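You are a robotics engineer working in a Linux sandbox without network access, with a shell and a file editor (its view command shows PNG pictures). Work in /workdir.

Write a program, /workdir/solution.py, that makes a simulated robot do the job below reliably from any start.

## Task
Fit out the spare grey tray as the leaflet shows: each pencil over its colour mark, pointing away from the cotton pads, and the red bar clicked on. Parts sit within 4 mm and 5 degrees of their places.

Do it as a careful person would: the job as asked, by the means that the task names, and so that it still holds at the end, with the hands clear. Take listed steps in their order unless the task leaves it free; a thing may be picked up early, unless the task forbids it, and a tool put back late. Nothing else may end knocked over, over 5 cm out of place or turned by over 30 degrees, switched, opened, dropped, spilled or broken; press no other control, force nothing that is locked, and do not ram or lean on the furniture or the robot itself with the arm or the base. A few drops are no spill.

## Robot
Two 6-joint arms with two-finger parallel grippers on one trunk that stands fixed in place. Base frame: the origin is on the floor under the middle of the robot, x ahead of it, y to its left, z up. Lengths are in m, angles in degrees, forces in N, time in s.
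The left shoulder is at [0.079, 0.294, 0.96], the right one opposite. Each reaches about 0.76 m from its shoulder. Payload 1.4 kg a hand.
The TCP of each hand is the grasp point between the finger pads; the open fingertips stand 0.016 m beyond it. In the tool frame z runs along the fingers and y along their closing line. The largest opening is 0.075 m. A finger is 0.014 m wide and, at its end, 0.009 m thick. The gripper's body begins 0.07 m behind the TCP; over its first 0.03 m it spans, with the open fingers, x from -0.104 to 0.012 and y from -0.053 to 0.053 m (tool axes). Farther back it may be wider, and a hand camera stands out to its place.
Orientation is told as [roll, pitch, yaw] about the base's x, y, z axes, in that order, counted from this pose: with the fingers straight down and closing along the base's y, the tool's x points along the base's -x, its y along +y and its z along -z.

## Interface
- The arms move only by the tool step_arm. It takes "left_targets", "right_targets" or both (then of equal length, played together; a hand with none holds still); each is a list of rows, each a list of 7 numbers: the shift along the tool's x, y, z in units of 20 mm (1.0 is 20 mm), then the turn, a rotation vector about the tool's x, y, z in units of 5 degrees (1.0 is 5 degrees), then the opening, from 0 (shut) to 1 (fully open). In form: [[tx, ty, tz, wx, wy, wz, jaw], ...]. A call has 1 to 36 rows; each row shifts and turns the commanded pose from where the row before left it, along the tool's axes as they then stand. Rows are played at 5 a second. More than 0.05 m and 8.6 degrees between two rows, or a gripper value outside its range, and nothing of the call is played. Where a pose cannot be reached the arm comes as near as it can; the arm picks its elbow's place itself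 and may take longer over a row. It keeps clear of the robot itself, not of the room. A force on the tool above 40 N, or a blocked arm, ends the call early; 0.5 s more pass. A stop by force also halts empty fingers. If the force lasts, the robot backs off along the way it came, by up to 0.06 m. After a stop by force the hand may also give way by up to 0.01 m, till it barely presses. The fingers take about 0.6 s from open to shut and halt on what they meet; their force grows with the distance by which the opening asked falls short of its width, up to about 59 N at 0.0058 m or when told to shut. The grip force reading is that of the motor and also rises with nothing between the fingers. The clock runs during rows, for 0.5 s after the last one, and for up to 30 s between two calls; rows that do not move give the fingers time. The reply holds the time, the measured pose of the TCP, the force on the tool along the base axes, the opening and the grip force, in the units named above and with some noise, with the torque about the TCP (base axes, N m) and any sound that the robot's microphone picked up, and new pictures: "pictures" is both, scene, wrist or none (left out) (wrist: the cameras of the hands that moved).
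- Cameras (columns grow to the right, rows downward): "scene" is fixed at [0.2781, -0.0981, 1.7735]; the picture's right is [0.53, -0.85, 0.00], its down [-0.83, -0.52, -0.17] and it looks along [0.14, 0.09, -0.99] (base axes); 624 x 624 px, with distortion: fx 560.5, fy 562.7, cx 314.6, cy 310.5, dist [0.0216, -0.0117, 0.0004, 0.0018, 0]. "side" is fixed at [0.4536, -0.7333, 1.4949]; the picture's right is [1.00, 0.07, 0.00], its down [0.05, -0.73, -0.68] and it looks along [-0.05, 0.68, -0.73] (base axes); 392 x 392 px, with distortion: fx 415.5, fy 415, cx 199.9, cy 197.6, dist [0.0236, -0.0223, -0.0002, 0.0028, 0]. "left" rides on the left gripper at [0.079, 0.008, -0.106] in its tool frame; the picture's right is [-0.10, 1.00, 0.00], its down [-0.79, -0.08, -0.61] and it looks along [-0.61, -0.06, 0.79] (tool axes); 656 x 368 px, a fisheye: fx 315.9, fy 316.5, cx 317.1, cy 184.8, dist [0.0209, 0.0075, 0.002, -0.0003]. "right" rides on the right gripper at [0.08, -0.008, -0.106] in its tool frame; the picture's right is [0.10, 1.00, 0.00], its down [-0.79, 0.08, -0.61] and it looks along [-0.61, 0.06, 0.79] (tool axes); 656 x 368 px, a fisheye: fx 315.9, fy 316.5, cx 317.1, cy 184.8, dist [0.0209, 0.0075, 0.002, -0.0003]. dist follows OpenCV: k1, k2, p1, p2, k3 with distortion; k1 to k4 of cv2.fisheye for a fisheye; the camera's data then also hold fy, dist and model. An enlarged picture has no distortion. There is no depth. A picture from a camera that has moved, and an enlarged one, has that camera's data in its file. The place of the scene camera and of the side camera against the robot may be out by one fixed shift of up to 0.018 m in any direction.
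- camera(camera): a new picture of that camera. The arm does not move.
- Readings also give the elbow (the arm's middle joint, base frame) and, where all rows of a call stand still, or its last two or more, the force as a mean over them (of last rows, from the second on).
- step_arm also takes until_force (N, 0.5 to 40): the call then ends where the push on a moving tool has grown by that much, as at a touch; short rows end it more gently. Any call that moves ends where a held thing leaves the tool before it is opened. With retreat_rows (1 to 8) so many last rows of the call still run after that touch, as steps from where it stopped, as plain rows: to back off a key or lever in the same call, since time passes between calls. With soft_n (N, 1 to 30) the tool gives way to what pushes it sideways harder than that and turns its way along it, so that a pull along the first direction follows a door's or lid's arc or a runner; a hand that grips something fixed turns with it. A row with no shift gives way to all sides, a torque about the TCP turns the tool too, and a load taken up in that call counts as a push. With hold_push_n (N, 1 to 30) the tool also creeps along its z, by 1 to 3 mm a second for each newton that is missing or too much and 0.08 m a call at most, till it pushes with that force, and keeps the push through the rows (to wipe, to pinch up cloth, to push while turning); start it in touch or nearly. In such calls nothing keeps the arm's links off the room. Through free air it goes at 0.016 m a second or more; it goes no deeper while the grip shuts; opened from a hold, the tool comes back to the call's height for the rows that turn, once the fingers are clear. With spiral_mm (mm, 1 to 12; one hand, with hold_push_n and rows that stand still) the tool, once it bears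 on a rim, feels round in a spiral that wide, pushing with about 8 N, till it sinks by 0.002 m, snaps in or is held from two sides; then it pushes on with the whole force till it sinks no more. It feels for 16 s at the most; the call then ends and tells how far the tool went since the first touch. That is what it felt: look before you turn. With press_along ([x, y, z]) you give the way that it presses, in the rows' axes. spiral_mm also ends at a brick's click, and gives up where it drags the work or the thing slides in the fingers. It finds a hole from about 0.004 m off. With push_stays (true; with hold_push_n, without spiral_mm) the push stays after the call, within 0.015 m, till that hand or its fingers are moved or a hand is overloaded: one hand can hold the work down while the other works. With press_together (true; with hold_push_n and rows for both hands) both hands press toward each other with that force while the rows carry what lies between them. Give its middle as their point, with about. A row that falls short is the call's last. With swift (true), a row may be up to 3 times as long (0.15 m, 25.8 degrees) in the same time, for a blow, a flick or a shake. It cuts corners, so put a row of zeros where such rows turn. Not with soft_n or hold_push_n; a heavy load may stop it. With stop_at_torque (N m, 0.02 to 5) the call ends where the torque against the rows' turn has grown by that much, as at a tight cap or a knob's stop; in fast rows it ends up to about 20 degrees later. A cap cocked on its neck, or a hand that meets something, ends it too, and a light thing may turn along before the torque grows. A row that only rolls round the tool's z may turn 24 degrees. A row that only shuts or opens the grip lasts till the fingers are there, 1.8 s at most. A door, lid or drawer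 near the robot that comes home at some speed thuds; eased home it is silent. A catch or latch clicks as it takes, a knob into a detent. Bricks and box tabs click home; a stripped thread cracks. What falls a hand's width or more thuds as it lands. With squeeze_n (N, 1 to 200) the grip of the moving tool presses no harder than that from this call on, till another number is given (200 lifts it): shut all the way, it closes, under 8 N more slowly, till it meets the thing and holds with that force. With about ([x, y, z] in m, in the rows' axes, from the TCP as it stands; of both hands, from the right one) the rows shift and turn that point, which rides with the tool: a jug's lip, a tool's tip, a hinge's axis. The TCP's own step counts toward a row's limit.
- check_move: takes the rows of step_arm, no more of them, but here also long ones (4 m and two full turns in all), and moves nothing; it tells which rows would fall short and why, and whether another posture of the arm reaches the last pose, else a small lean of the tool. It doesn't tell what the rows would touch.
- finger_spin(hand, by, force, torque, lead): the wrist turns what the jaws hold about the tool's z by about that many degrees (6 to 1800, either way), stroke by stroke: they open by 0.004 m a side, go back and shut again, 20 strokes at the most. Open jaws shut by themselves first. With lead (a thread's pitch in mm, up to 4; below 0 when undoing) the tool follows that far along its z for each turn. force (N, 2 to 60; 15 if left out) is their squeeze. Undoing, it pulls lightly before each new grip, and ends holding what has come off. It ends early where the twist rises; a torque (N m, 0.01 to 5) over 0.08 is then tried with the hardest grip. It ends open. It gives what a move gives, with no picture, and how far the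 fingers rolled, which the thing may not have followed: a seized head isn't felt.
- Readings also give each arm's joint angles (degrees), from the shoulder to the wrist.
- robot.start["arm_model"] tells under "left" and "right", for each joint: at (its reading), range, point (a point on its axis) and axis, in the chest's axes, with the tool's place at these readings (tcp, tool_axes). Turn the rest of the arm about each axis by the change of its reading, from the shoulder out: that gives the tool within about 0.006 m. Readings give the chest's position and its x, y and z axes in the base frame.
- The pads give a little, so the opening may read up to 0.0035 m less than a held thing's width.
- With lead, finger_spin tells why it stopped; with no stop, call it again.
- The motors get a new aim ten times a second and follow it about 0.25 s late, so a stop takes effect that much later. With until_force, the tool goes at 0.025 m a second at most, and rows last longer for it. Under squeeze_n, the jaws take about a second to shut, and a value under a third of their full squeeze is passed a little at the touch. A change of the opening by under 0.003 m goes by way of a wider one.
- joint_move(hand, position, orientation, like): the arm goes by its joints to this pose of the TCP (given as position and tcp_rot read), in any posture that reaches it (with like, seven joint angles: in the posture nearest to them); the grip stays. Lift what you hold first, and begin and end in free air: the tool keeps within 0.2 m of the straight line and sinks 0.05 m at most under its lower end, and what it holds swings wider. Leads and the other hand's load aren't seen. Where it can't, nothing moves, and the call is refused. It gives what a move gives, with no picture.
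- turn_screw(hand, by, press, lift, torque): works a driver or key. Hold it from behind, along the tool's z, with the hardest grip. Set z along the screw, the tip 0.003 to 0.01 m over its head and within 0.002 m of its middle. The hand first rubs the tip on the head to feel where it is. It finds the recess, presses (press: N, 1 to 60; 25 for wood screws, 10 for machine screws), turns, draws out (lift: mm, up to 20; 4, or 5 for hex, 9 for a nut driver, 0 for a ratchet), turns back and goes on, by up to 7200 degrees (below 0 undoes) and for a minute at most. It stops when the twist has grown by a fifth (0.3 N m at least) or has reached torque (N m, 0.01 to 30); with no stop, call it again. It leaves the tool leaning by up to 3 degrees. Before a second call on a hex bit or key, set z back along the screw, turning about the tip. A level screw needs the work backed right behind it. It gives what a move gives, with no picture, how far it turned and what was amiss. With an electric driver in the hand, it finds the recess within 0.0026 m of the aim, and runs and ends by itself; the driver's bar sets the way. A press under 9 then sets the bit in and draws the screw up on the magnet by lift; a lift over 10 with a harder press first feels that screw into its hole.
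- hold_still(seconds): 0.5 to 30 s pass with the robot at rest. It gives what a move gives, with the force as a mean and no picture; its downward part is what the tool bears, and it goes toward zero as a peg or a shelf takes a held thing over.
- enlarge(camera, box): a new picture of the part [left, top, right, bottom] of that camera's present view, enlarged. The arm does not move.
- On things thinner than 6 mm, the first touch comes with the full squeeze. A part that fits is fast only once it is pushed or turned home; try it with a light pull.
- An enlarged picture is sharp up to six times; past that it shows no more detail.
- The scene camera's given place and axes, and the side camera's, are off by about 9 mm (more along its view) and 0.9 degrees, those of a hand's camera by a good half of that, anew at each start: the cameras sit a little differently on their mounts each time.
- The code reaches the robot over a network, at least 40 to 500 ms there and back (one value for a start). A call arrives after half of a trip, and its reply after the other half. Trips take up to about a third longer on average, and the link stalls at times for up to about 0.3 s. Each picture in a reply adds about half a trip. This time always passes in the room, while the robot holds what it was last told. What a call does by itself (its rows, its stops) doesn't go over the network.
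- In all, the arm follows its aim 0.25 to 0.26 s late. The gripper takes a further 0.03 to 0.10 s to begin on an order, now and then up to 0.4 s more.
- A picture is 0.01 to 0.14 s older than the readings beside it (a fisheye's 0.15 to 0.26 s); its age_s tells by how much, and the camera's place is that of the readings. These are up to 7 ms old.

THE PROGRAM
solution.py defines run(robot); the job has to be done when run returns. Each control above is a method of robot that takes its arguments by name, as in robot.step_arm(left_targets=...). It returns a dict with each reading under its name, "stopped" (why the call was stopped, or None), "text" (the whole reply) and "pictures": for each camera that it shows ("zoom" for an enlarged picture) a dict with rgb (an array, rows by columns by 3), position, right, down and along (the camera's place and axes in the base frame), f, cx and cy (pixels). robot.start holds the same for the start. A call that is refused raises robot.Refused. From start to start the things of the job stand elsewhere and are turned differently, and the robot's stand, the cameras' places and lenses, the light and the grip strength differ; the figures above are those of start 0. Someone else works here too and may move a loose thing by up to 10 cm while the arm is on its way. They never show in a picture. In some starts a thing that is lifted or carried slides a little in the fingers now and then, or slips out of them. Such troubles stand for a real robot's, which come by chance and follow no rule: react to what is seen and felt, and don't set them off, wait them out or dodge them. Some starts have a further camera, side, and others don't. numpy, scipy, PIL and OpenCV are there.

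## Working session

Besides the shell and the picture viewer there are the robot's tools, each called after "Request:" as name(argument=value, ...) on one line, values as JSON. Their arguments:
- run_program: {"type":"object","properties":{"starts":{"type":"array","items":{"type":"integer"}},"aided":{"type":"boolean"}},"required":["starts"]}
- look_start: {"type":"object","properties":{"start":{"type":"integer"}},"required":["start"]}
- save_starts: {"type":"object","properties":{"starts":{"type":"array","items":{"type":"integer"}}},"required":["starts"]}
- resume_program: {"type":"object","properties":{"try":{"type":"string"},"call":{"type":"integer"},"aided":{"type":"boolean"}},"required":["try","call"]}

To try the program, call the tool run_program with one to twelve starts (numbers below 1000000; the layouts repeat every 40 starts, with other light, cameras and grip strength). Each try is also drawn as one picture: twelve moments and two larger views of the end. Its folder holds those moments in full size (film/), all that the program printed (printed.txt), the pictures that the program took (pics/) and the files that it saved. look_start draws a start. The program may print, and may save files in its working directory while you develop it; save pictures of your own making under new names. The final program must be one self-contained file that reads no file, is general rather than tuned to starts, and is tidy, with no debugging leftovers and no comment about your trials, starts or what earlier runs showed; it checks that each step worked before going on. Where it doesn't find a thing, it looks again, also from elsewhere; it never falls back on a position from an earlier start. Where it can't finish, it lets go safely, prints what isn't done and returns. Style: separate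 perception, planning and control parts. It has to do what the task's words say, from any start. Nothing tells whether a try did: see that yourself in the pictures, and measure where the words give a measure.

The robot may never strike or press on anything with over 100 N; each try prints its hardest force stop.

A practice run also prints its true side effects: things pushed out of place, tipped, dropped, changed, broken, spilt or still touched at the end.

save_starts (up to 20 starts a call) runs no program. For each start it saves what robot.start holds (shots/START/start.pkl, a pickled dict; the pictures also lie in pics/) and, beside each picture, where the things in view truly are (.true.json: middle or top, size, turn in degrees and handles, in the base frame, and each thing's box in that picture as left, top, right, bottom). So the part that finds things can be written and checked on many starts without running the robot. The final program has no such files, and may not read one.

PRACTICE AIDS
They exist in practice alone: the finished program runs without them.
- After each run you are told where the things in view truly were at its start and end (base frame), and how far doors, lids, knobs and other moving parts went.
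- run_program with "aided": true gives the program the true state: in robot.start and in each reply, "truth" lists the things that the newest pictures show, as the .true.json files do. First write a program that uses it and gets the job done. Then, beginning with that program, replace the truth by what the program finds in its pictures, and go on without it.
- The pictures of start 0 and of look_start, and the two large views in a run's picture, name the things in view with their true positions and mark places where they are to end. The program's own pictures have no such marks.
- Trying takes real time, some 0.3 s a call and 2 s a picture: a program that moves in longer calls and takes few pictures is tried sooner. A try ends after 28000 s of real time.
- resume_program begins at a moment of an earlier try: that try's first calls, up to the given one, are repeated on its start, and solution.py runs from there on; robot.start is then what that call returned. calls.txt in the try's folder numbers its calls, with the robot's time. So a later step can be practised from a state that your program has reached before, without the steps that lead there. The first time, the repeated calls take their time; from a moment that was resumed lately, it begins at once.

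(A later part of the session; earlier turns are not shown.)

```bash
cd /workdir; ls; wc -l src/*.py; cat dev/build.py; cat dev/sum.sh
```

```text
dev
m.py
pics
runs
shots
solution.py
src
src_v019
src_v020
src_v021
src_v029
start0
v
    13 src/00_head.py
   176 src/10_geometry.py
   165 src/20_model.py
   131 src/21_parts.py
    70 src/30_view.py
   164 src/31_fit.py
    76 src/32_locate.py
   284 src/33_find.py
   140 src/34_lookout.py
   218 src/40_kinematics.py
   383 src/45_plan.py
   216 src/50_arm.py
   404 src/60_job.py
  2440 total
import glob,sys
parts=[open(f).read().rstrip('\n') for f in sorted(glob.glob('/workdir/src/*.py'))]
parts+=[open('/workdir/dev/'+n+'.py').read().rstrip('\n') for n in sys.argv[1:]]
s='\n\n\n'.join(parts)+'\n'
compile(s,'solution.py','exec')
open('/workdir/solution.py','w').write(s); print(len(s.splitlines()),'lines')
#!/bin/bash
# sum.sh run : short report per start
for d in runs/$1_start*; do echo "## $d $(grep -c . $d/out.txt) $(tail -1 $d/out.txt)"; grep -E "PRINT|CRASH|STOPPED|HANDOVER|SLIDE|ERR|EXTRA|Error" $d/out.txt | cut -c1-${2:-130} | head -${3:-14}; done
```

```bash
cd /workdir; cat src/60_job.py; cat dev/dbg.py
```

```text
# ======================================================================
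# Control: the job
# ======================================================================


class GiveUp(Exception):
    """The job cannot be finished."""


class Scout:
    """Moves the cameras to where they show what has to be known."""

    SWEEP = ((170, -220, 0), (200, 0, 0), (170, 220, 0), (0, 220, 0), (0, 0, 0), (0, -240, 0))

    def __init__(self, lookout, crew, world):
        self.lookout, self.crew, self.world = lookout, crew, world

    def look(self, arm, without=None):
        """A look from where a hand is. If that is at odds with the board, it finds its bearings from higher up."""
        view = self.lookout.look(arm, self.crew.beside(arm), without)
        if not view.at_odds:
            return view
        if len(self.crew.at_work()) == 1:
            arm.model.loosen()
            for swing in (40, -40, 0):
                self.aim(arm, (40, 0, 0), [swing], 190)
                if self.lookout.look(arm, [], without).fixed:
                    break
        raise Setback("the board does not show where it should")

    def aim(self, arm, spot, swings, distance, slant=10):
        """Points a hand at a spot, turned by one of `swings` from the arm's line of reach, as far as it can."""
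        reach = heading(np.asarray(spot) - carry(arm.model.base, arm.kinematics.points[0]))
        target = vantage(arm.model, spot, [reach + swing for swing in swings], distance, slant)
        if target is not None:
            with contextlib.suppress(OutOfReach):
                self.crew.travel(arm, target)

    def look_from(self, arm, spot, swings, distance, without=None, slant=10):
        self.aim(arm, spot, swings, distance, slant)
        return self.look(arm, without)

    def first_survey(self):
        for arm in self.crew.at_work():
            arm.anchor()
            self.crew.swing_aside(arm)
        surveys = (self.lookout.survey(camera) for camera in self.lookout.cameras)
        survey = next((survey for survey in surveys if survey), None)
        if survey is None:
            raise Setback("the board does not show")
        self.lookout.locate(survey, self.world.parts)
        for model in self.crew.models.values():
            model.begin(self.lookout.board)

    def calibrate(self, hand):
        """Finds the camera's seat on a hand, and the arm's errors, from a few looks at the tray."""
        arm = self.crew.call_up(hand)
        model, views = arm.model, []
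        for y, swing, distance in ((60, 45, 160), (-60, -50, 110), (0, 0, 130), (60, 50, 100), (0, 0, 80)):
            views.append(self.look_from(arm, (10, y, 0), [swing], distance))
            if model.mount is model.lens:
                mount = fit_mount(views, model.lens, arm.opening)
                model.mount = model.mount if mount is None else mount
        mount = fit_mount(views, model.lens, arm.opening)
        if mount is None or sum(view.fixed for view in views) < 2:
            raise Setback("its pictures do not match the board and the fingers")
        model.mount = mount

    def study(self, part):
        """Looks from two sides at a part that may lie anyhow. Tells whether it is found."""
        arm, spot = self.crew.call_up(self.side_of(part.pose[:3, 3])), part.pose[:3, 3]
        views = [self.look_from(arm, spot, [swing], 110, part, slant=20) for swing in (-45, 45)]
        found = any(self.lookout.track(view, part) for view in reversed(views))
        if found:
            self.lookout.pin_down(views, part)
        return found

    def side_of(self, spot):
        return "left" if carry(self.lookout.board, spot)[1] > 0 else "right"

    def search(self, part):
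        """Looks for a part with the fixed cameras, and then with the hands' cameras all over the board."""
        self.crew.call_up()
        for camera in self.lookout.cameras:
            survey = self.lookout.survey(camera)
            if survey:
                self.lookout.locate(survey, [part])
            if part.pose is not None and self.study(part):
                return
            self.crew.call_up()
        for spot in self.SWEEP:
            part.pose = None
            view = self.look_from(self.crew.call_up(self.side_of(spot)), spot, [0], 150)
            if self.lookout.track(view, part) and self.study(part):
                return
        part.pose = None
        raise Setback("it is nowhere to be seen")

    def inspect(self, part, view=None):
        """Takes note of how a part sits in its place. Unless a view leaves no doubt, it looks from the side."""
        arm, block = self.crew.nearest(), part.kind == "block"
        along = heading(part.goal[:3, 0]) - heading(part.goal[:3, 3] - arm.model.stand[:3, 3])
        sightings = [s for s in [view and self.lookout.in_place(view, part)] if s and s.likely]
        settled = sightings and not block and sightings[0].clear and part.sits(sightings[0].pose, 0.6)
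        wanted = 2 if block else len(sightings) + (not settled)
        for swing, distance in ((90, 90), (40, 110), (150, 100)):
            if len(sightings) < wanted:
                view = self.look_from(arm, part.goal[:3, 3], [along - swing, along + swing], distance, part,
                                      slant=25 if block else 10)
                sightings += [s for s in [self.lookout.in_place(view, part, *sightings[-1:])] if s.likely]
        part.seen_at(sightings[-1].pose if sightings else None)

    def review(self):
        """Looks over all that has been laid loose into the tray, and more closely where it seems to have moved."""
        for kind, y in (("pencil", PENCIL_Y), ("block", DIVIDER_Y + 45)):
            view = self.look_from(self.crew.nearest(), (0, y, RIM_Z), [0], 110)
            for part in self.world.parts:
                if part.fitted and part.kind == kind:
                    sighting = self.lookout.in_place(view, part)
                    if not (sighting.likely and part.sits(sighting.pose)):
                        self.inspect(part)


class Fitter:
    """Picks parts up and brings them to their places."""

    def __init__(self, scout):
        self.scout, self.lookout, self.crew, self.world = scout, scout.lookout, scout.crew, scout.world

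    def planner(self, part):
        return Planner(self.world, self.crew.models, part)

    def fit(self, part):
        """Brings a part to its place. One that is nearly there, and cannot be taken again, is left."""
        for _ in range(3):
            if part.pose is None:
                self.scout.search(part)
            if part.sits(part.pose, 3):
                self.scout.inspect(part)
            if part.fitted:
                return
            if part.sits(part.pose, 3) and (len(part.tried) > 3 or self.planner(part).plan() is None):
                part.left = True
                return
            self.deliver(self.pick_up(part))
            if part.fitted:
                return
        raise Setback("it has only been moved about")

    def pick_up(self, part):
        """Takes a part where it lies, and tells which arm holds it."""
        pick, studied = self.planner(part).plan(), False
        for _ in range(5):
            if pick is None:
                part.pose = None
                raise Setback("no hand can take it where it lies")
            arm = self.crew.call_up(pick.grasp.hand)
            self.crew.travel(arm, outlook(arm.model, pick.tool))
            if not self.lookout.track(self.scout.look(arm, part), part) and not studied:
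                studied = self.scout.study(part)
                if not studied:
                    part.pose = None
                    raise Setback("it is not where it was")
            pick = self.planner(part).plan(pick.grasp)
            if pick and pick.grasp.hand == arm.hand and max(gap(arm.pose, outlook(arm.model, pick.tool))) < 18:
                part.tried.append(pick.grasp)
                part.pose, part.seated = None, False
                arm.set_jaw(pick.opening)
                arm.move([backed_off(pick.tool, 16)])
                self.grip(arm, part, pick.grasp, pick.tool)
                arm.creep(shift(z=8) @ arm.pose)
                arm.move([off_chest(arm.model, shift(z=HOVER - 8) @ arm.pose, arm.points(), 20)])
                return arm
        raise Setback("it does not keep still")

    def grip(self, arm, part, grasp, tool):
        """Moves open fingers round a part, down onto the ground if it is that low, and shuts them on it."""
        arm.creep(tool)
        arm.settle(tool, 1.5)
        if gap(arm.pose, tool)[0] > 4:
            raise Setback("the fingers have met something")
        grounds = [solid for solid in self.world.solids(part) if solid.material in GROUNDS]
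        if clearance(grounds, carry(tool, hand_points(math.ceil(grasp.width))[0])).min() < 2:
            arm.creep(shift(z=-4) @ tool)
        arm.set_jaw(0, squeeze_n=12 if part.material == "pads" else 25)
        if not max(grasp.width - 6, 0.8) < arm.opening < grasp.width + (7 if part.kind == "bar" else 4):
            raise Setback("the fingers have not shut on it")
        offset = step_of(inverse(tool) @ arm.pose)
        arm.part, arm.grasp = part, grasp._replace(hold=grasp.hold @ nudge(offset * [1, 0, 1, 0, 1, 0]),
                                                   width=max(grasp.width, arm.opening))

    def check_hold(self, arm):
        """Takes note of how the hand's camera now shows the part in the hand."""
        view = self.scout.look(arm)
        hold = self.lookout.in_hand(view, arm) if arm.opening > 0.8 else None
        if hold is None:
            raise Setback("it does not show in the hand")
        arm.grasp = arm.grasp._replace(hold=hold)

    def deliver(self, arm):
        """Brings a held part to its place, or to a free spot from which it can be taken better."""
        part = arm.part
        way = self.planner(part).onward(arm.grasp)
        for _ in range(5):
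            if way is None:
                raise Setback("it cannot be brought to its place as it is held")
            if isinstance(way, Handover):
                arm = self.hand_over(arm, way)
            else:
                self.crew.travel(arm, shift(z=HOVER) @ way.place @ arm.grasp.hold)
                self.check_hold(arm)
            way = self.planner(part).onward(arm.grasp, way)
            if isinstance(way, Put) and max(gap(arm.part_pose, shift(z=HOVER) @ way.place)) < 14:
                break
        else:
            raise Setback("it does not keep still in the hand")
        settings = {"wall": self.slot_in, "pencil": self.lay, "block": self.nest, "bar": self.click_on}
        (settings[part.kind] if way.final else self.lower)(arm, way.place)
        self.let_go(arm, way)
        if way.final and part.kind == "bar":
            part.seen_at(part.goal)
        elif way.final:
            self.scout.inspect(part, None if part.kind == "wall" else self.scout.look(arm, part))
            if not part.fitted:
                raise Setback("it does not sit in its place")

    def hand_over(self, giver, meeting):
        """Passes a part to the other hand, and tells which arm that is."""
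        part, grasp = giver.part, meeting.grasp
        taker = self.crew.arms[grasp.hand]
        self.crew.travel(giver, meeting.place @ giver.grasp.hold)
        self.check_hold(giver)
        taker.set_jaw(grasp.width + 24)
        where = giver.part_pose
        self.crew.travel(taker, where @ grasp.hold @ shift(z=-75))
        for back in (65, 35):
            taker.move([where @ grasp.hold @ shift(z=-back)])
            where = self.lookout.offered(self.scout.look(taker), giver, where)
            if where is None:
                raise Setback("the other hand does not see it")
        taker.move([where @ grasp.hold @ shift(z=-16)])
        self.grip(taker, part, grasp, where @ grasp.hold)
        giver.set_jaw(giver.grasp.width + 12)
        giver.part = None
        giver.move([giver.pose @ shift(z=-55)], 6)
        giver.open_wide()
        self.crew.park(giver)
        return taker

    @staticmethod
    def lower(arm, place):
        tool = place @ arm.grasp.hold
        arm.move([shift(z=12) @ tool])
        arm.settle(shift(z=12) @ tool, 1.8)
        if arm.creep(tool) < 5:
            arm.settle(tool, 1.5)

    def lay(self, arm, place):
        """Brings a pencil over its notches, and corrects its place along them by a last look."""
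        self.lower(arm, place)
        self.check_hold(arm)
        arm.settle(place @ arm.grasp.hold, (1.8, 0.9, 2.0))

    def nest(self, arm, place):
        """Lowers a block between the ribs of its pocket, a little aside each time that it catches on one."""
        axes = np.abs(arm.part.goal[:3, :3])
        for aside in (0, 0, 1.5, -1.5):
            aim = place @ shift(y=aside)
            arm.move([shift(z=10) @ aim @ arm.grasp.hold], 6)
            self.check_hold(arm)
            arm.settle(shift(z=10) @ aim @ arm.grasp.hold, axes @ (1.5, 0.9, 2.0))
            if arm.creep(shift(z=-1.5) @ aim @ arm.grasp.hold) < 3.6:
                arm.settle(shift(z=0.5) @ aim @ arm.grasp.hold, axes @ (1.3, 4.0, 3.5))
                return
        raise Setback("it does not go down into its pocket")

    def slot_in(self, arm, place):
        """Dips one end of a wall into the tray, slides that end home, and lets the other follow."""
        part = arm.part
        depth, insets = (21.0, (1.8, 4.0, 0.0, 2.5)) if part.material == "divider" else (24.5, (6.0, 8.0, 4.0))

        def at(inset, height, tilt):
            return dipped(part, place, arm.grasp.hold, inset, height, tilt)

        for inset in insets:
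            arm.move([at(inset, RIM_Z + 6, DIP)], 8)
            self.check_hold(arm)
            arm.settle(at(inset, RIM_Z + 6, DIP), 1.3)
            if (arm.creep(at(inset, depth, DIP)) < 4.5
                    and arm.creep(at(-3, depth, DIP), at(-3, depth - 1, 0), at(-1, 15, 0)) < 4.5
                    and arm.creep(at(0, FLOOR_Z - 1.5, 0)) < 5.5):
                return
            self.lift(arm, RIM_Z + 8)
        raise Setback("it does not go down its slots")

    def click_on(self, arm, place):
        """Sets the bar's legs over the rim and presses it down, a little aside each time that it does not snap."""
        arm.heard = ""
        for x, y in ((0, 0), (0, 0), (2.5, 0), (-2.5, 0), (0, 1.5), (0, -1.5)):
            self.lower(arm, shift(x, y, 2) @ place)
            arm.press(20)
            if "snap" in arm.heard or "click" in arm.heard:
                return
            self.lift(arm, RIM_Z + 12)
            self.check_hold(arm)
        raise Setback("it does not click on")

    @staticmethod
    def lift(arm, height):
        """Raises a hand until it and its load are above a height."""
        rise = height - carry(arm.pose, arm.points())[:, 2].min()
        if rise > 0:
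            arm.move([shift(z=rise) @ arm.pose], 5, learn=False)

    def let_go(self, arm, put):
        part, where = arm.part, arm.part_pose
        arm.set_jaw(put.opening)
        part.pose, arm.part = part.upright(where if put.final else self.world.resting(part, levelled(where))), None
        arm.creep(backed_off(arm.pose, 12))
        arm.move([off_chest(arm.model, shift(z=HOVER) @ arm.pose, arm.points(), 20)])
        arm.open_wide()

    def free_hands(self):
        """After a setback: lays down what a hand still holds, and leaves the hands open and clear."""
        for arm in sorted(self.crew.at_work(), key=lambda arm: arm.part is not None):
            if arm.part and arm.opening < max(arm.grasp.width - 6, 0.8):
                arm.part = None
            if arm.part:
                self.crew.call_up(arm.hand)
                self.lift(arm, RIM_Z + 35)
                put = self.planner(arm.part).aside(arm.grasp)
                self.crew.travel(arm, shift(z=RIM_Z + 35) @ put.place @ arm.grasp.hold)
                self.lower(arm, put.place)
                self.let_go(arm, put)
            elif not arm.idle:
                arm.set_jaw(max(arm.jaw, arm.opening + 5))
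                arm.creep(backed_off(arm.pose, 12))
                self.lift(arm, RIM_Z + 15)
                arm.open_wide()


class Job:
    """The leaflet's steps in their order, each checked and begun anew where it has not worked."""

    def __init__(self, robot):
        self.troubles = (Setback, robot.Refused)
        self.world = World()
        self.crew = Crew(robot, self.world)
        self.scout = Scout(Lookout(robot, self.world), self.crew, self.world)
        self.fitter = Fitter(self.scout)

    def persist(self, name, step, attempts):
        for attempt in range(attempts):
            try:
                if attempt:
                    self.fitter.free_hands()
                return step()
            except self.troubles as trouble:
                print(f"{name}: {trouble}")
        raise GiveUp(name)

    def do(self):
        self.persist("first survey", self.scout.first_survey, 3)
        for hand in self.crew.arms:
            self.persist(f"{hand} camera", functools.partial(self.scout.calibrate, hand), 3)
        self.persist("red bar", self.close, 6)
        self.persist("review", self.scout.review, 3)

    def close(self):
        """Clicks the bar on, once all else is seen to be in its place."""
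        *contents, bar = self.world.parts
        if bar.tried and bar.pose is None:
            self.scout.search(bar)
        self.complete(contents)
        self.fitter.fit(bar)

    def complete(self, parts):
        """Fits those of some parts that are not in their places, until a review finds them all there."""
        for _ in range(3):
            for part in parts:
                if not (part.fitted or part.left):
                    self.persist(part.name, functools.partial(self.fitter.fit, part), 6)
            self.persist("review", self.scout.review, 3)
            if all(part.fitted or part.left for part in parts):
                return
        raise GiveUp("parts do not stay in their places")

    def withdraw(self):
        self.fitter.free_hands()
        self.crew.call_up()


def run(robot):
    job = Job(robot)
    try:
        job.do()
    except GiveUp as step:
        print(f"Given up at: {step}")
    try:
        job.persist("withdrawing", job.withdraw, 3)
    except GiveUp:
        print("Not done: the hands are not clear")
    missing = [part.name for part in job.world.parts if not part.fitted]
    print("Not done: " + ", ".join(missing) if missing else "The tray is fitted out.")
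import pickle,time,traceback
np.set_printoptions(precision=1,suppress=True,linewidth=170)
T0=time.time(); REC=[]; SIGHTS=[]; STATE={'n':0,'t':0,'truth':None,'origin':None,'sight':None,'tag':''}
def pr(*a): print('[%d %.0f]'%(STATE['n'],STATE['t']),*a,file=open('out.txt','a'))
def f1(v): return '('+' '.join('%.1f'%x for x in v)+')'
class Spy:
    def __init__(s,r):
        s.r=r; s.start=r.start; s.Refused=r.Refused; REC.append(('start',{},s.strip(r.start)))
        for t in s.things(r.start):
            if t['name']=='tray divider': STATE['origin']=np.array(t['centre'])*1000-[175,120,13]
    @staticmethod
    def things(x):
        t=x.get('truth') or []
        return t.get('things',[]) if isinstance(t,dict) else t
    @staticmethod
    def strip(x):
        x=dict(x); x['pictures']={k:{a:b for a,b in v.items() if a!='rgb'} for k,v in x.get('pictures',{}).items()}; return x
    def __getattr__(s,n):
        def f(**k):
            x=getattr(s.r,n)(**k); STATE['n']+=1; STATE['t']=x.get('time_s',STATE['t']); REC.append((n,k,s.strip(x)))
            if x.get('pictures'):
                STATE['truth']=s.things(x)
                for t in STATE['truth']:
                    if t['name']=='spare grey tray': STATE['origin']=np.r_[np.array(t['centre'][:2])*1000,748]
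            if x.get('stopped'): pr('STOPPED',x['stopped'])
            extra=[q for q in x if not q.startswith(('left_','right_','chest')) and q not in('stopped','text','time_s','pictures','truth','taken') and 'times;' not in q and 'joints allow' not in q]
            if extra: pr('EXTRA',[(q,x[q]) for q in extra])
            if 'hold_push_n' in k: pr('TEXT',x['text'].replace('\n',' | ')[:900])
            return x
        return f
NAMES={'red':'carmine','orange':'tangerine','yellow':'lemon','green':'leaf','turquoise':'turquoise','blue':'cobalt','purple':'plum','pink':'blush','divider':'divider','rest':'rest','pads':'cotton','green eraser':'green block','pink eraser':'pink block','bar':'clip bar'}
def true_off(part,P):
    if STATE['origin'] is None: return ''
    c=[(np.array(t['centre'])*1000-STATE['origin']-P[:3,3],t) for t in STATE['truth'] or [] if NAMES[part.material] in t['name'] and 'centre' in t]
    if not c: return ''
    e,t=min(c,key=lambda q:np.linalg.norm(q[0]))
    return 'TRUE-est '+f1(e)+' tilt %d h%d'%(t['tilt'],round(1000*(t['foot_top_z'][1]-t['foot_top_z'][0])))
def overlay(view,fits,name):
    im=np.clip((view.rgb/255.)**.75*255,0,255).astype(np.uint8); im=cv2.resize(im,None,fx=1.5,fy=1.5,interpolation=cv2.INTER_CUBIC)
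    for f,P,c in fits:
        k=0
        for o in getattr(f,'outlines',[]):
            m=f.matched[k:k+len(o.points)];k+=len(o.points)
            for p,ok in zip(view.project(carry(P,o.points)),m):
                q=((p+.5)*1.5-.5)*16; cv2.circle(im,(int(q[0]),int(q[1])),16,c if ok else (255,0,255),-1,cv2.LINE_AA,4)
    cv2.putText(im,name,(5,18),0,.6,(255,255,255),1); cv2.imwrite('o%03d.jpg'%STATE['n'],im[...,::-1],[1,85])
def wrapm(cls,name,after=None,before=None):
    f=getattr(cls,name); static=isinstance(cls.__dict__[name],staticmethod)
    def g(*a,**k):
        b=before(*a,**k) if before else None
        r=f(*a,**k)
        if after: after(r,b,*a,**k)
        return r
    setattr(cls,name,staticmethod(g) if static else g)
def err(a,b): return np.r_[(a-b)[:3,3],np.degrees(vector_of(a@inverse(b)))]
def gdesc(g):
    h=g.hold; tip=carry(h,(0,0,16)); return '%s tip%s z%s w%.1f'%(g.hand[0],f1(tip),f1(h[:3,2]*10),g.width)
_sight=sight
def sight(view,part,guesses,*a,**k):
    s=_sight(view,part,guesses,*a,**k); STATE.setdefault('sights',[]).append((s,guesses[0][0])); return s
_Fit=Fit
class Fit(_Fit):
    def __init__(s,*a,**k): _Fit.__init__(s,*a,**k); STATE['fit']=s
_Sighting=Sighting
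class Sighting(_Sighting):
    def __init__(s,*a,**k): _Sighting.__init__(s,*a,**k); s.fit=STATE['fit']; s.count=s.fit.count
_Fix=CameraFix
class CameraFix(_Fix):
    def __init__(s,*a,**k): _Fix.__init__(s,*a,**k); s.fit=STATE['fit']; STATE.setdefault('fixes',[]).append(s)
def snap(L,v,tag,part,**more):
    w=L.world
    SIGHTS.append(dict(tag=tag,n=v.n,pose=v.pose,tool=v.tool,opening=v.opening,hand=v.side,part=w.parts.index(part),parts=[(p.pose,p.seated,p.fitted) for p in w.parts],**more)); STATE['sights']=[]
def b_look(L,arm,*a): STATE['fixes']=[]; return arm.pose
def a_look(v,b,L,arm,*a,**k):
    fix=v.fix=max(STATE['fixes'],key=lambda f:f.share); v.n=STATE['n']; v.tool=arm.pose; v.opening=arm.opening; v.side=arm.hand
    pr(' look',arm.hand[0],'%.2f'%fix.share,fix.count,('' if v.fixed else 'UNFIXED')+(' MULTI' if len(STATE['fixes'])>1 else ''),f1((arm.pose-b)[:3,3]),'open %.1f'%arm.opening)
    overlay(v,[(fix.fit,np.eye(4),(0,255,255))],'look')
def a_sight(tag,getpart):
    def f(r,b,L,v,*a,**k):
        part=getpart(*a); ok=r is not None and r is not False and getattr(r,'likely',True)
        if not STATE['sights']: return pr(' ',tag,part.name,'nothing FAILED')
        s,g=STATE['sights'][-1] if ok else STATE['sights'][0]
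        pr(' ',tag,part.name,'sh %.2f n %d g %.2f'%(s.share,s.count,s.mean_gain),'d',f1(step_of(inverse(g)@s.pose)),('' if s.likely else 'UNSURE') if ok else 'FAILED','WIDE' if len(STATE['sights'])>1 else '',true_off(part,s.pose))
        overlay(v,[(v.fix.fit,np.eye(4),(0,255,255)),(s.fit,s.fit.pose,(0,255,0))],tag+' '+part.name)
    return f
wrapm(Lookout,'look',a_look,b_look)
wrapm(Lookout,'track',a_sight('track',lambda p:p),lambda L,v,p:snap(L,v,'track',p))
wrapm(Lookout,'in_hand',a_sight('in_hand',lambda A:A.part),lambda L,v,A:snap(L,v,'in_hand',A.part,hold=A.grasp.hold))
wrapm(Lookout,'offered',a_sight('offered',lambda A,w:A.part),lambda L,v,A,w:snap(L,v,'offered',A.part,hold=A.grasp.hold,where=w,gopen=A.opening))
wrapm(Lookout,'in_place',a_sight('in_place',lambda p,*a:p),lambda L,v,p,*a:snap(L,v,'in_place',p))
wrapm(Lookout,'locate',lambda r,b,L,s,parts:[pr('  located',p.name,None if p.pose is None else f1(step_of(p.pose)),p.seated) for p in parts if not p.seated or len(parts)<5])
wrapm(Lookout,'survey',lambda r,b,L,c:pr('survey',c,r is not None and f1(step_of(L.board))))
wrapm(Planner,'plan',lambda r,b,*a:pr('  plan',*(('%.1f'%r.cost,gdesc(r.grasp),'open %.0f'%r.opening,'roll %.0f'%step_of(inverse(a[0].part.pose)@r.tool@inverse(r.grasp.hold))[3]) if r else [None])))
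wrapm(Arm,'creep',lambda r,b,A,*t:pr('   creep',f1(err(A.pose,t[-1])),'F',f1(A.reply[A.hand+'_wrist_force'])))
wrapm(Arm,'press',lambda r,b,A,f:pr('   press',f,f1(err(A.pose,b)),f1(step_of(A.part_pose)),repr(A.heard)),lambda A,f:A.pose)
wrapm(Arm,'set_jaw',lambda r,b,A,o,**k:o<75 and pr('   jaw %.1f -> %.1f'%(o,A.opening),A.reply[A.hand+'_grip_force'],f1((A.pose-b)[:3,3])),lambda A,o,**k:A.pose)
wrapm(Fitter,'fit',None,lambda J,p:pr('=====',p.name,'r%.0f'%(time.time()-T0)))
wrapm(Fitter,'lower',None,lambda A,t:pr('  lower',f1(step_of(inverse(A.part.goal)@t))))
wrapm(Fitter,'hand_over',None,lambda J,A,m:pr('  HANDOVER',f1(step_of(m.place)),gdesc(m.grasp)))
wrapm(Fitter,'nest',None,lambda J,A,t:pr('  nest',f1(step_of(inverse(A.part.goal)@t))))
wrapm(Part,'seen_at',lambda r,b,p,t:pr('  SEEN',p.name,p.fitted,t is not None and f1(step_of(inverse(p.goal)@p.upright(t))),t is not None and true_off(p,p.goal).replace('-est','')))
wrapm(Fitter,'free_hands',None,lambda J:pr('  free_hands'))
wrapm(Scout,'review',None,lambda J:pr('===== review'))
wrapm(Scout,'calibrate',lambda r,b,J,h:pr('mount',f1(step_of(inverse(J.crew.models[h].lens)@J.crew.models[h].mount)),'off',f1(J.crew.models[h].state[2])))
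_print=print
_run=run
def run(robot):
    globals()['print']=lambda *a,**k:_print(*a,**k) if k else pr('PRINT',*a)
    try: _run(Spy(robot))
    except Exception: pr('CRASH',traceback.format_exc())
    pr('END r%.0f'%(time.time()-T0)); pickle.dump(REC,open('rec.pkl','wb')); pickle.dump(SIGHTS,open('sights.pkl','wb'))
```

```bash
cd /workdir; cat src/45_plan.py
```

```text
# ======================================================================
# Planning: grasps, ways to let go, and routes
#
# Each choice has a cost: nothing for an upright hand with room to spare, infinity if it cannot be.
# ======================================================================

Grasp = namedtuple("Grasp", "hand hold width cost face")
Pick = namedtuple("Pick", "cost grasp tool opening")
Put = namedtuple("Put", "cost place opening final")
Handover = namedtuple("Handover", "cost place grasp")
CHEST = chest_solids()
HOVER, DIP = 38.0, 7.0
LAST_RESORT = 25.0


def cheapest(options, refine, tries=14):
    """The best refined option, where `refine` can only add to an option's cost; None if none holds."""
    best = None
    for option in sorted(options, key=lambda o: o[0]):
        if option[0] >= (best.cost if best else np.inf) or tries == 0:
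            break
        refined = refine(*option)
        if refined and refined.cost < np.inf:
            tries -= 1
            best = refined if best is None or refined.cost < best.cost else best
    return best


def chest_room(model, tool, points):
    """How far some points in a tool's frame stay from the chest."""
    based = model.in_base(tool)
    return clearance(CHEST, carry(based, points)).min() if based[0, 3] < 380 else np.inf


def margins(model, tool, points):
    """How far an arm stays from its joints' limits, its hand from the chest, and its elbow from straight."""
    joints = model.kinematics.solve(model.in_base(tool)) - model.state[2]
    slack = model.kinematics.slack(joints)
    return slack, chest_room(model, tool, points) if slack >= 0 else np.inf, joints[2]


def off_chest(model, tool, points, room):
    """A tool's pose, moved ahead until some points in its frame have room before the chest."""
    return shift(*max(0.0, room - chest_room(model, tool, points)) * model.base[:3, 0]) @ tool


def effort(model, tool, opening, rise=HOVER):
    """The cost for an arm to hold its tool at a pose and straight above it."""
    worst, points = np.full(3, np.inf), np.vstack(hand_points(math.ceil(opening)))
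    for height in {rise, 0.0}:
        worst = np.minimum(worst, margins(model, shift(z=height) @ tool, points))
        if worst[0] < 0.8 or worst[1] < 8:
            return np.inf
    marginal = worst[0] < 2.5 or worst[1] < 14
    return ((np.maximum([10, 40, 58] - worst, 0) / [5, 12, 16]) ** 2).sum() + LAST_RESORT * marginal


def crowding(obstacles, tool, opening):
    """The cost of a hand's nearness to things."""
    fingers, body = hand_points(math.ceil(opening))
    room = np.r_[clearance(obstacles, carry(tool, fingers)), (clearance(obstacles, carry(tool, body)) - 5) / 3]
    if room.min() < 0.3:
        return np.inf
    return 3 * (np.maximum(1 - np.sort(room)[:12] / 3, 0) ** 2).mean() + max(1 - room.min() / 6, 0) ** 2


def pointing(spot, yaw, lean, distance):
    """The pose of a tool that points at a spot from a distance, leaning away from its camera's side."""
    return shift(*spot) @ turn(Z_AXIS, yaw) @ turn(Y_AXIS, -lean) @ DOWN @ shift(z=-distance)


def vantage(model, spot, yaws, distance, slant):
    """A pose from which a hand's camera sees a spot, leaning by `slant` along one of `yaws` if it can."""
    options = [((swing / 30) ** 2 + ((lean - slant) / 20) ** 2 + (more / 40) ** 2,
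                pointing(spot, yaw + swing, lean, distance + more))
               for yaw in yaws for swing in (0, -25, 25, -55, 55, -90, 90)
               for lean in (-15, 0, 10, 25, 40) for more in (0, 50, 110)]
    best = cheapest(options, lambda cost, tool: Put(cost + effort(model, tool, 50, 0.0), tool, None, False))
    return best and best.place


def backed_off(tool, distance):
    """A tool's pose, drawn back upward in the plane between its fingers."""
    return shift(*distance * unit(Z_AXIS - tool[2, 1] * tool[:3, 1])) @ tool


def outlook(model, tool):
    """The pose from which a hand has its last look at what it is to grip at a pose."""
    drawn_back = backed_off(tool, 22) @ shift(z=-24)
    return drawn_back if effort(model, drawn_back, 50, 0.0) < LAST_RESORT else backed_off(tool, HOVER)


def dipped(part, place, hold, inset, height, tilt):
    """The tool's pose that tilts a wall over its place, with the nearer end's corner lowest.

    That corner is `inset` from where it is to end, and at `height`.
    """
    end = 1.0 if carry(hold, (0, 0, FINGERTIP))[0] > 0 else -1.0
    corner = (end * part.half[0], 0, -part.half[2])
    return place @ shift(-end * inset, 0, height - FLOOR_Z) @ pivot(corner, Y_AXIS, end * tilt) @ hold


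def route(model, target, points, obstacles):
    """True poses that take a hand, whose shape with its load is `points`, clear of things to a pose."""
    def raised(t, height):
        return off_chest(model, shift(z=max(0.0, height - carry(t, points)[:, 2].min())) @ t, points, min(height, 30))

    start, ways = model.tool(), []
    for height in (-100, 45, 80, 120, 170, 230):
        top, end = raised(start, height), raised(target, height)
        first, last = model.joints_for(top), model.joints_for(end)
        count = int(max(np.abs(last - first).max() / 6.5, gap(top, end)[0] / 32, gap(top, end)[1] / 7)) + 1
        crossing = [raised(model.tool_at(q), height) for q in np.linspace(first, last, count + 1)[1:]]
        rising, sinking = between(start, top, 25, 7), between(end, target, 25, 7)
        room = min(clearance(obstacles, carry(t, points)).min() for t in [top] + crossing)
        slack, chest, _ = np.min([margins(model, t, points) for t in rising + crossing + sinking], 0)
        ways.append((min(room - 9 - min(count, 6), chest - 20, slack * 5), rising + crossing + sinking))
        if ways[-1][0] > 0:
            break
    return max(ways, key=lambda way: way[0])[1]


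class Planner:
    """Ways to bring one part to its place: straight, by way of a free spot, or from hand to hand."""

    LEANS = (-30, -20, -10, 0, 10, 20, 28, 36, 46)
    ROLLS, SKEWS = (0, 7, 13, 21, 30, 38, 46), (15, -15, 30, -30, 45, -45)
    STOPOVER, HANDOVER = 5.0, 8.0

    def __init__(self, world, models, part):
        self.world, self.models, self.part = world, models, part
        self.obstacles = world.obstacles(part)

    def grasps(self, face):
        """Grasps by either hand that come down the z of `face` and close along its y."""
        part, points = self.part, carry(inverse(face), self.part.points)
        half = points[:, 0].max()
        for offset in (13.25 if part.kind == "pencil" else PITCH) * np.arange(-4, 5):
            if abs(offset) > half - 10:
                continue
            slab = points[np.abs(points[:, 0] - offset) < 6.9]
            top = slab[:, 2].max()
            across = slab[slab[:, 2] > top - part.bite, 1]
            for end, lean in itertools.product((0, 180), self.LEANS):
                corner = np.clip(lean / 5, -4.3, 4.3) * (-1 if end else 1) * (part.kind != "pencil")
                tip = (offset + corner, (across.min() + across.max()) / 2,
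                       top - part.bite + 4 * abs(math.sin(math.radians(lean))))
                hold = face @ pointing(tip, end, lean, FINGERTIP)
                x, _, z = carry(inverse(hold) @ face, (half if end else -half, 0, 0))
                unseen = min(max(10 - heading((z + 106, 79 - x)), 0) / 4, 1.7) ** 2
                cost = (lean / 20) ** 2 + 2.5 * (offset / half) ** 2 + unseen
                yield from (Grasp(hand, hold, np.ptp(across), cost, face) for hand in self.models)

    def swung(self, grasp, roll, skew):
        """The part's pose once fingers have shut on it that are rolled round its length, and askew to it."""
        centre = carry(grasp.hold, (0, 0, FINGERTIP - 4))
        rolled = pivot(centre * (self.part.kind != "pencil"), grasp.face[:3, 0], roll)
        return self.part.pose @ pivot(centre, grasp.face[:3, 2], skew) @ rolled

    def free_to_turn(self, grasp, skew):
        """Tells whether the part meets nothing while fingers that are askew to it turn it their way."""
        rooms = [clearance(self.obstacles, carry(shift(z=1.5) @ self.swung(grasp, 0, angle), self.part.points)).min()
                 for angle in np.linspace(0, skew, 4)]
        return min(rooms) > min(rooms[0], 0) - 1

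    def swings(self, grasp, skews):
        """The rolls and skews, each with a cost, in which an arm reaches a grasp where the part lies."""
        part = self.part
        ease, steepest = {"pencil": (25, 46), "block": (11, 30)}.get(part.kind, (14, 38))
        in_tray = np.all(np.abs(part.pose[:2, 3]) < TRAY_HALF)
        for skew in skews:
            for size in (size for size in self.ROLLS if size <= (21 if skew else steepest)):
                efforts = {roll: effort(self.models[grasp.hand], self.swung(grasp, roll, skew) @ grasp.hold,
                                        grasp.width + 12, 12.0) for roll in {size, -size}}
                yield from ((cost + (roll / ease) ** 2 + abs(skew) / 10, roll, skew)
                            for roll, cost in efforts.items() if cost < np.inf)
                if min(efforts.values()) < 0.3 and not in_tray:
                    break

    def roomy_pick(self, cost, grasp, roll, skew):
        """A pick with its depth and its opening fitted to what lies around; None if there is no room."""
        part, picks = self.part, []
        span = (grasp.width + 14 * abs(math.sin(math.radians(skew)))) / math.cos(math.radians(skew))
        span += 8 * abs(math.sin(math.radians(roll))) * (part.kind != "pencil")
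        if span > FULL_OPENING - 6 or skew and not self.free_to_turn(grasp, skew):
            return None
        itself = placed(part.solids, part.pose)
        most = part.bite - (5.6 if part.kind == "pencil" else 4.3) + 3 * abs(grasp.hold[:3, 2] @ grasp.face[:3, 0])
        for rise in np.linspace(0, most, int(most / 1.3) + 2):
            shallow = rise / part.bite + 6 * (rise / part.bite) ** 2
            lifted = grasp._replace(hold=shift(*rise * grasp.face[:3, 2]) @ grasp.hold, cost=grasp.cost + shallow)
            tool = self.swung(grasp, roll, skew) @ lifted.hold
            shut = crowding(self.obstacles, tool, grasp.width)
            for spare, tight in ((16, 0.0), (10, 0.6), (6, 2.0)) if shut < np.inf else ():
                opening = min(span + spare, FULL_OPENING)
                crowded = max(shut, crowding(self.obstacles + itself, tool, opening))
                picks.append(Pick(cost + shallow + tight + crowded, lifted, tool, opening))
                if crowded < shut + 0.3:
                    break
            if picks and shut < 0.4 and picks[-1].cost < np.inf:
                break
        return min(picks, key=lambda p: p.cost, default=None)

    def tilts(self):
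        """Turns, with their costs, out of which the part falls into its place: a roll, or one end up."""
        part = self.part
        if part.kind == "pencil":
            return [((roll / 25) ** 2, turn(X_AXIS, roll)) for roll in (0, 14, -14, 26, -26)]
        raised = [(1.5 + angle / 20, pivot(part.half * (end, 0, -1), Y_AXIS, end * angle))
                  for end in (-1, 1) for angle in (15, 20, 26) if part.kind == "block"]
        return [(0.0, np.eye(4))] + [(cost, tilt) for cost, tilt in raised
                                     if clearance(self.obstacles, carry(part.goal @ tilt, part.points)).min() > 1]

    def seats(self, grasp):
        """Poses at the part's place in which a grasp may let go of it, with their costs."""
        part, model = self.part, self.models[grasp.hand]
        for twin, (awkward, tilt) in itertools.product(part.twins, self.tilts):
            seat = part.goal @ tilt @ twin
            if (seat @ grasp.hold)[2, 2] < -0.65 and abs(grasp.hold[0, 1]) < 0.5:
                cost = awkward + effort(model, seat @ grasp.hold, grasp.width + 7)
                if part.kind == "wall" and cost < np.inf:
                    cost = max(cost, effort(model, dipped(part, seat, grasp.hold, 3, RIM_Z, DIP), grasp.width, 0.0))
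                if cost < np.inf:
                    yield cost, seat

    def ending(self, grasp):
        """How a grasp best lets go of the part at its place, or just over it; None if it cannot."""
        opening = grasp.width + (4.0 if self.part.kind == "pencil" else 7.0)
        if self.part.kind == "pencil":
            offsets = [(0.4 * abs(aside) + 0.15 * lift, shift(aside, 0, lift))
                       for aside in (0, 2, -2) for lift in (0, 2.5, 5, 8, 11, 15)]
        else:
            lifts = (0, 2.5, 5, 8, 12, 17) if self.part.kind == "block" else (0, 1.5, 3, 5)
            offsets = [(0.6 * lift, shift(z=lift)) for lift in lifts]
        options = [(cost + more, offset @ seat) for cost, seat in self.seats(grasp) for more, offset in offsets]
        return cheapest(options, lambda cost, place: Put(
            cost + crowding(self.obstacles, place @ grasp.hold, opening), place, opening, True), 5)

    def finishers(self):
        """Good grasps for the last leg, of each hand and from each end, with the cost of that leg."""
        groups = {}
        for grasp in self.grasps(np.eye(4)):
            cost = grasp.cost + min((cost for cost, _ in self.seats(grasp)), default=np.inf)
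            key = grasp.hand, grasp.hold[0, 0] > 0, np.sign(round(carry(grasp.hold, (0, 0, FINGERTIP))[0] / 40))
            groups.setdefault(key, []).append((cost, grasp))
        best = [option for options in groups.values() for option in sorted(options, key=lambda o: o[0])[:2]]
        endings = [(grasp, self.ending(grasp)) for cost, grasp in best if cost < np.inf]
        return [grasp._replace(cost=grasp.cost + ending.cost) for grasp, ending in endings if ending]

    def free_spots(self):
        """Level poses on the board, with their costs, at which there is room for the part."""
        part, cell = self.part, 4.0
        taken = np.ones((int(np.ptp(BOARD_X) / cell) + 2, int(np.ptp(BOARD_Y) / cell) + 2), np.uint8)
        taken[1:-1, 1:-1] = 0
        corner = np.array([BOARD_X[0], BOARD_Y[0]]) - cell / 2
        for solid in self.world.solids(part):
            if solid.corners[:, 2].max() > 1:
                cv2.fillConvexPoly(taken, cv2.convexHull(np.int32((solid.corners[:, :2] - corner) / cell + 0.5)[:, ::-1].copy()), 1)
        room = ndimage.distance_transform_edt(1 - taken) * cell
        outline = np.array(list(itertools.product(np.linspace(-1, 1, 13), (-1, 1), (0,)))) * part.half
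        spots = []
        for x, y, yaw in itertools.product(range(*BOARD_X, 25), range(*BOARD_Y, 25), range(0, 360, 30)):
            spot = shift(x, y) @ turn(Z_AXIS, yaw)
            least = ndimage.map_coordinates(room, ((carry(spot, outline)[:, :2] - corner) / cell).T, order=0).min()
            if least > 10:
                spots.append(((max(30 - least, 0) / 15) ** 2, spot))
        return spots[::len(spots) // 400 + 1]

    def laid_out(self, face):
        """The part's poses on the free spots when the z of `face` points up, with their costs."""
        lie = shift(z=-carry(inverse(face), self.part.points)[:, 2].min()) @ inverse(face)
        return [(cost, spot @ lie) for cost, spot in self.free_spots]

    def stopovers(self):
        """Free spots from which some finisher reaches the part, with the cost of all that follows."""
        last_legs = sorted(self.finishers, key=lambda grasp: grasp.cost)
        options = []
        for cost, spot in self.laid_out(np.eye(4)):
            best = np.inf
            for grasp in last_legs:
                if grasp.cost < best:
                    best = min(best, grasp.cost + effort(self.models[grasp.hand], spot @ grasp.hold, grasp.width + 12))
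            options.append((self.STOPOVER + cost + best, spot))
        return options

    def set_down(self, grasp, options):
        """The best of some spots for a grasp to leave the part on; None if it reaches none."""
        def refine(cost, spot):
            tool, opening = spot @ grasp.hold, grasp.width + 8
            cost += effort(self.models[grasp.hand], tool, opening) if tool[2, 2] < -0.65 else np.inf
            if cost < np.inf:
                lifted = shift(z=max(0.0, 1.0 - carry(tool, hand_points(math.ceil(opening))[0])[:, 2].min()))
                return Put(cost + crowding(self.obstacles, lifted @ tool, opening), lifted @ spot, opening, False)
            return None
        return cheapest(options, refine, 6)

    def aside(self, grasp):
        """Where a grasp lays the part down when it cannot go on: on a free spot, else right below."""
        face = min((turn(X_AXIS, a) for a in (0, 90, 180, 270)), key=lambda f: f[:3, 2] @ grasp.hold[:3, 2])
        here = self.models[grasp.hand].tool() @ inverse(grasp.hold)
        options = [(cost + gap(here, spot)[0] / 200, spot) for cost, spot in self.laid_out(face)]
        return self.set_down(grasp, options) or Put(0.0, self.world.resting(self.part, levelled(here)), grasp.width + 8, False)

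    def meeting(self, cost, giver, taker):
        """Where two hands best meet to pass the part between their grasps; None if they cannot."""
        fingers, body = hand_points(math.ceil(taker.width + 24))
        others = placed(sum(hand_solids(giver.width + 12), []), giver.hold)
        room = min(clearance(others, carry(taker.hold, points)).min() - margin
                   for points, margin in ((fingers, 4), (body, 7)))
        if room < 0:
            return None
        down = giver.hold[:3, 2] + taker.hold[:3, 2]
        roll = math.degrees(math.atan2(-down[1], -down[2]) if np.hypot(*down[1:]) > 0.3 else math.pi / 2)
        options = []
        for yaw, more in itertools.product(range(0, 360, 20), (0, -20, 20, 180)):
            rotation = turn(Z_AXIS, yaw) @ turn(X_AXIS, roll + more)
            ways = [(self.models[g.hand].in_base(rotation @ g.hold)[1:3, 2] * (1 if g.hand == "right" else -1, -1))
                    for g in (giver, taker)]
            if np.all(np.array(ways) > (0.3, -0.15)):
                options += [(cost + (max(8 - room, 0) / 8) ** 2 + (wrap(more, 180) / 30) ** 2 + abs(y) / 200,
                             shift(*carry(self.models[giver.hand].base, (x, y, BOARD_HEIGHT + 95))) @ rotation)
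                            for x, y in itertools.product((350, 410), (0, -90, 90))]

        def refine(cost, place):
            tools = [(self.models[g.hand], place @ g.hold @ shift(z=back)) for g in (giver, taker) for back in (0, -45)]
            for model, tool in tools:
                cost += effort(model, tool, 40, 0.0) / 2 if cost < np.inf else 0
            if cost < np.inf:
                cost += sum(crowding(self.obstacles, tool, FULL_OPENING) for _, tool in tools)
            return Handover(cost, place, taker)
        return cheapest(options, refine, 4)

    def onward(self, grasp, keep=None):
        """What best follows once a grasp holds the part: a Put or a Handover; None if nothing can.

        The free spot of `keep`, to which the hand is already on its way, is kept if it will do.
        """
        part = self.part
        if isinstance(keep, Put) and not keep.final:
            return self.set_down(grasp, [(0.0, keep.place)]) or self.onward(grasp)
        ways = [self.ending(grasp)]
        if ways[0] is None or (ways[0].cost > self.STOPOVER and keep is None):
            if abs(grasp.hold[1, 2]) < 0.7 and any((twin @ grasp.hold)[2, 2] < -0.65 for twin in part.twins):
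                ways.append(self.set_down(grasp, self.stopovers))
            else:
                options = [(self.HANDOVER + taker.cost, grasp, taker._replace(hold=twin @ taker.hold))
                           for taker in self.finishers for twin in part.twins if taker.hand != grasp.hand]
                ways.append(cheapest(options, self.meeting, 3))
        return min((way for way in ways if way), key=lambda way: way.cost, default=None)

    def plan(self, keep=None):
        """The pick that begins the best whole way; None if there is none.

        A pick like `keep`, for which the hand is already on its way, is preferred; one tried before is not.
        """
        def bonus(grasp):
            alike = [other and other.hand == grasp.hand and max(gap(other.hold, grasp.hold)) < 9
                     for other in [keep] + self.part.tried]
            return 2.0 * (keep is not None and not alike[0]) + 2.5 * sum(alike[1:])

        def refine(_, cost, *approach):
            pick = self.roomy_pick(cost, *approach)
            onward = pick and pick.cost < np.inf and self.onward(pick.grasp)
            return pick._replace(cost=pick.cost + onward.cost) if onward else None

        part, picks = self.part, []
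        face = max((turn(X_AXIS, a) for a in (0, 90, 180, 270)), key=lambda f: (part.pose @ f)[2, 2])
        faces = [face, face @ turn(Z_AXIS, 90)] if 2 * part.half[0] < FULL_OPENING - 10 else [face]
        detour = self.STOPOVER if part.pose[2, 2] > 0.7 else self.HANDOVER
        for skews in ((0,), self.SKEWS):
            options = []
            for grasp in itertools.chain(*map(self.grasps, faces)):
                swings, own = list(self.swings(grasp, skews)), grasp.cost + bonus(grasp)
                rest = min([detour] + [cost for cost, _ in self.seats(grasp)]) if swings else 0
                options += [(own + cost + rest, own + cost, grasp, *swing) for cost, *swing in swings]
            picks += filter(None, [cheapest(options, refine, 30 if part.kind == "block" else 8)])
            if part.seated or picks and picks[0].cost < detour + 2:
                break
        return min(picks, key=lambda pick: pick.cost, default=None)
```

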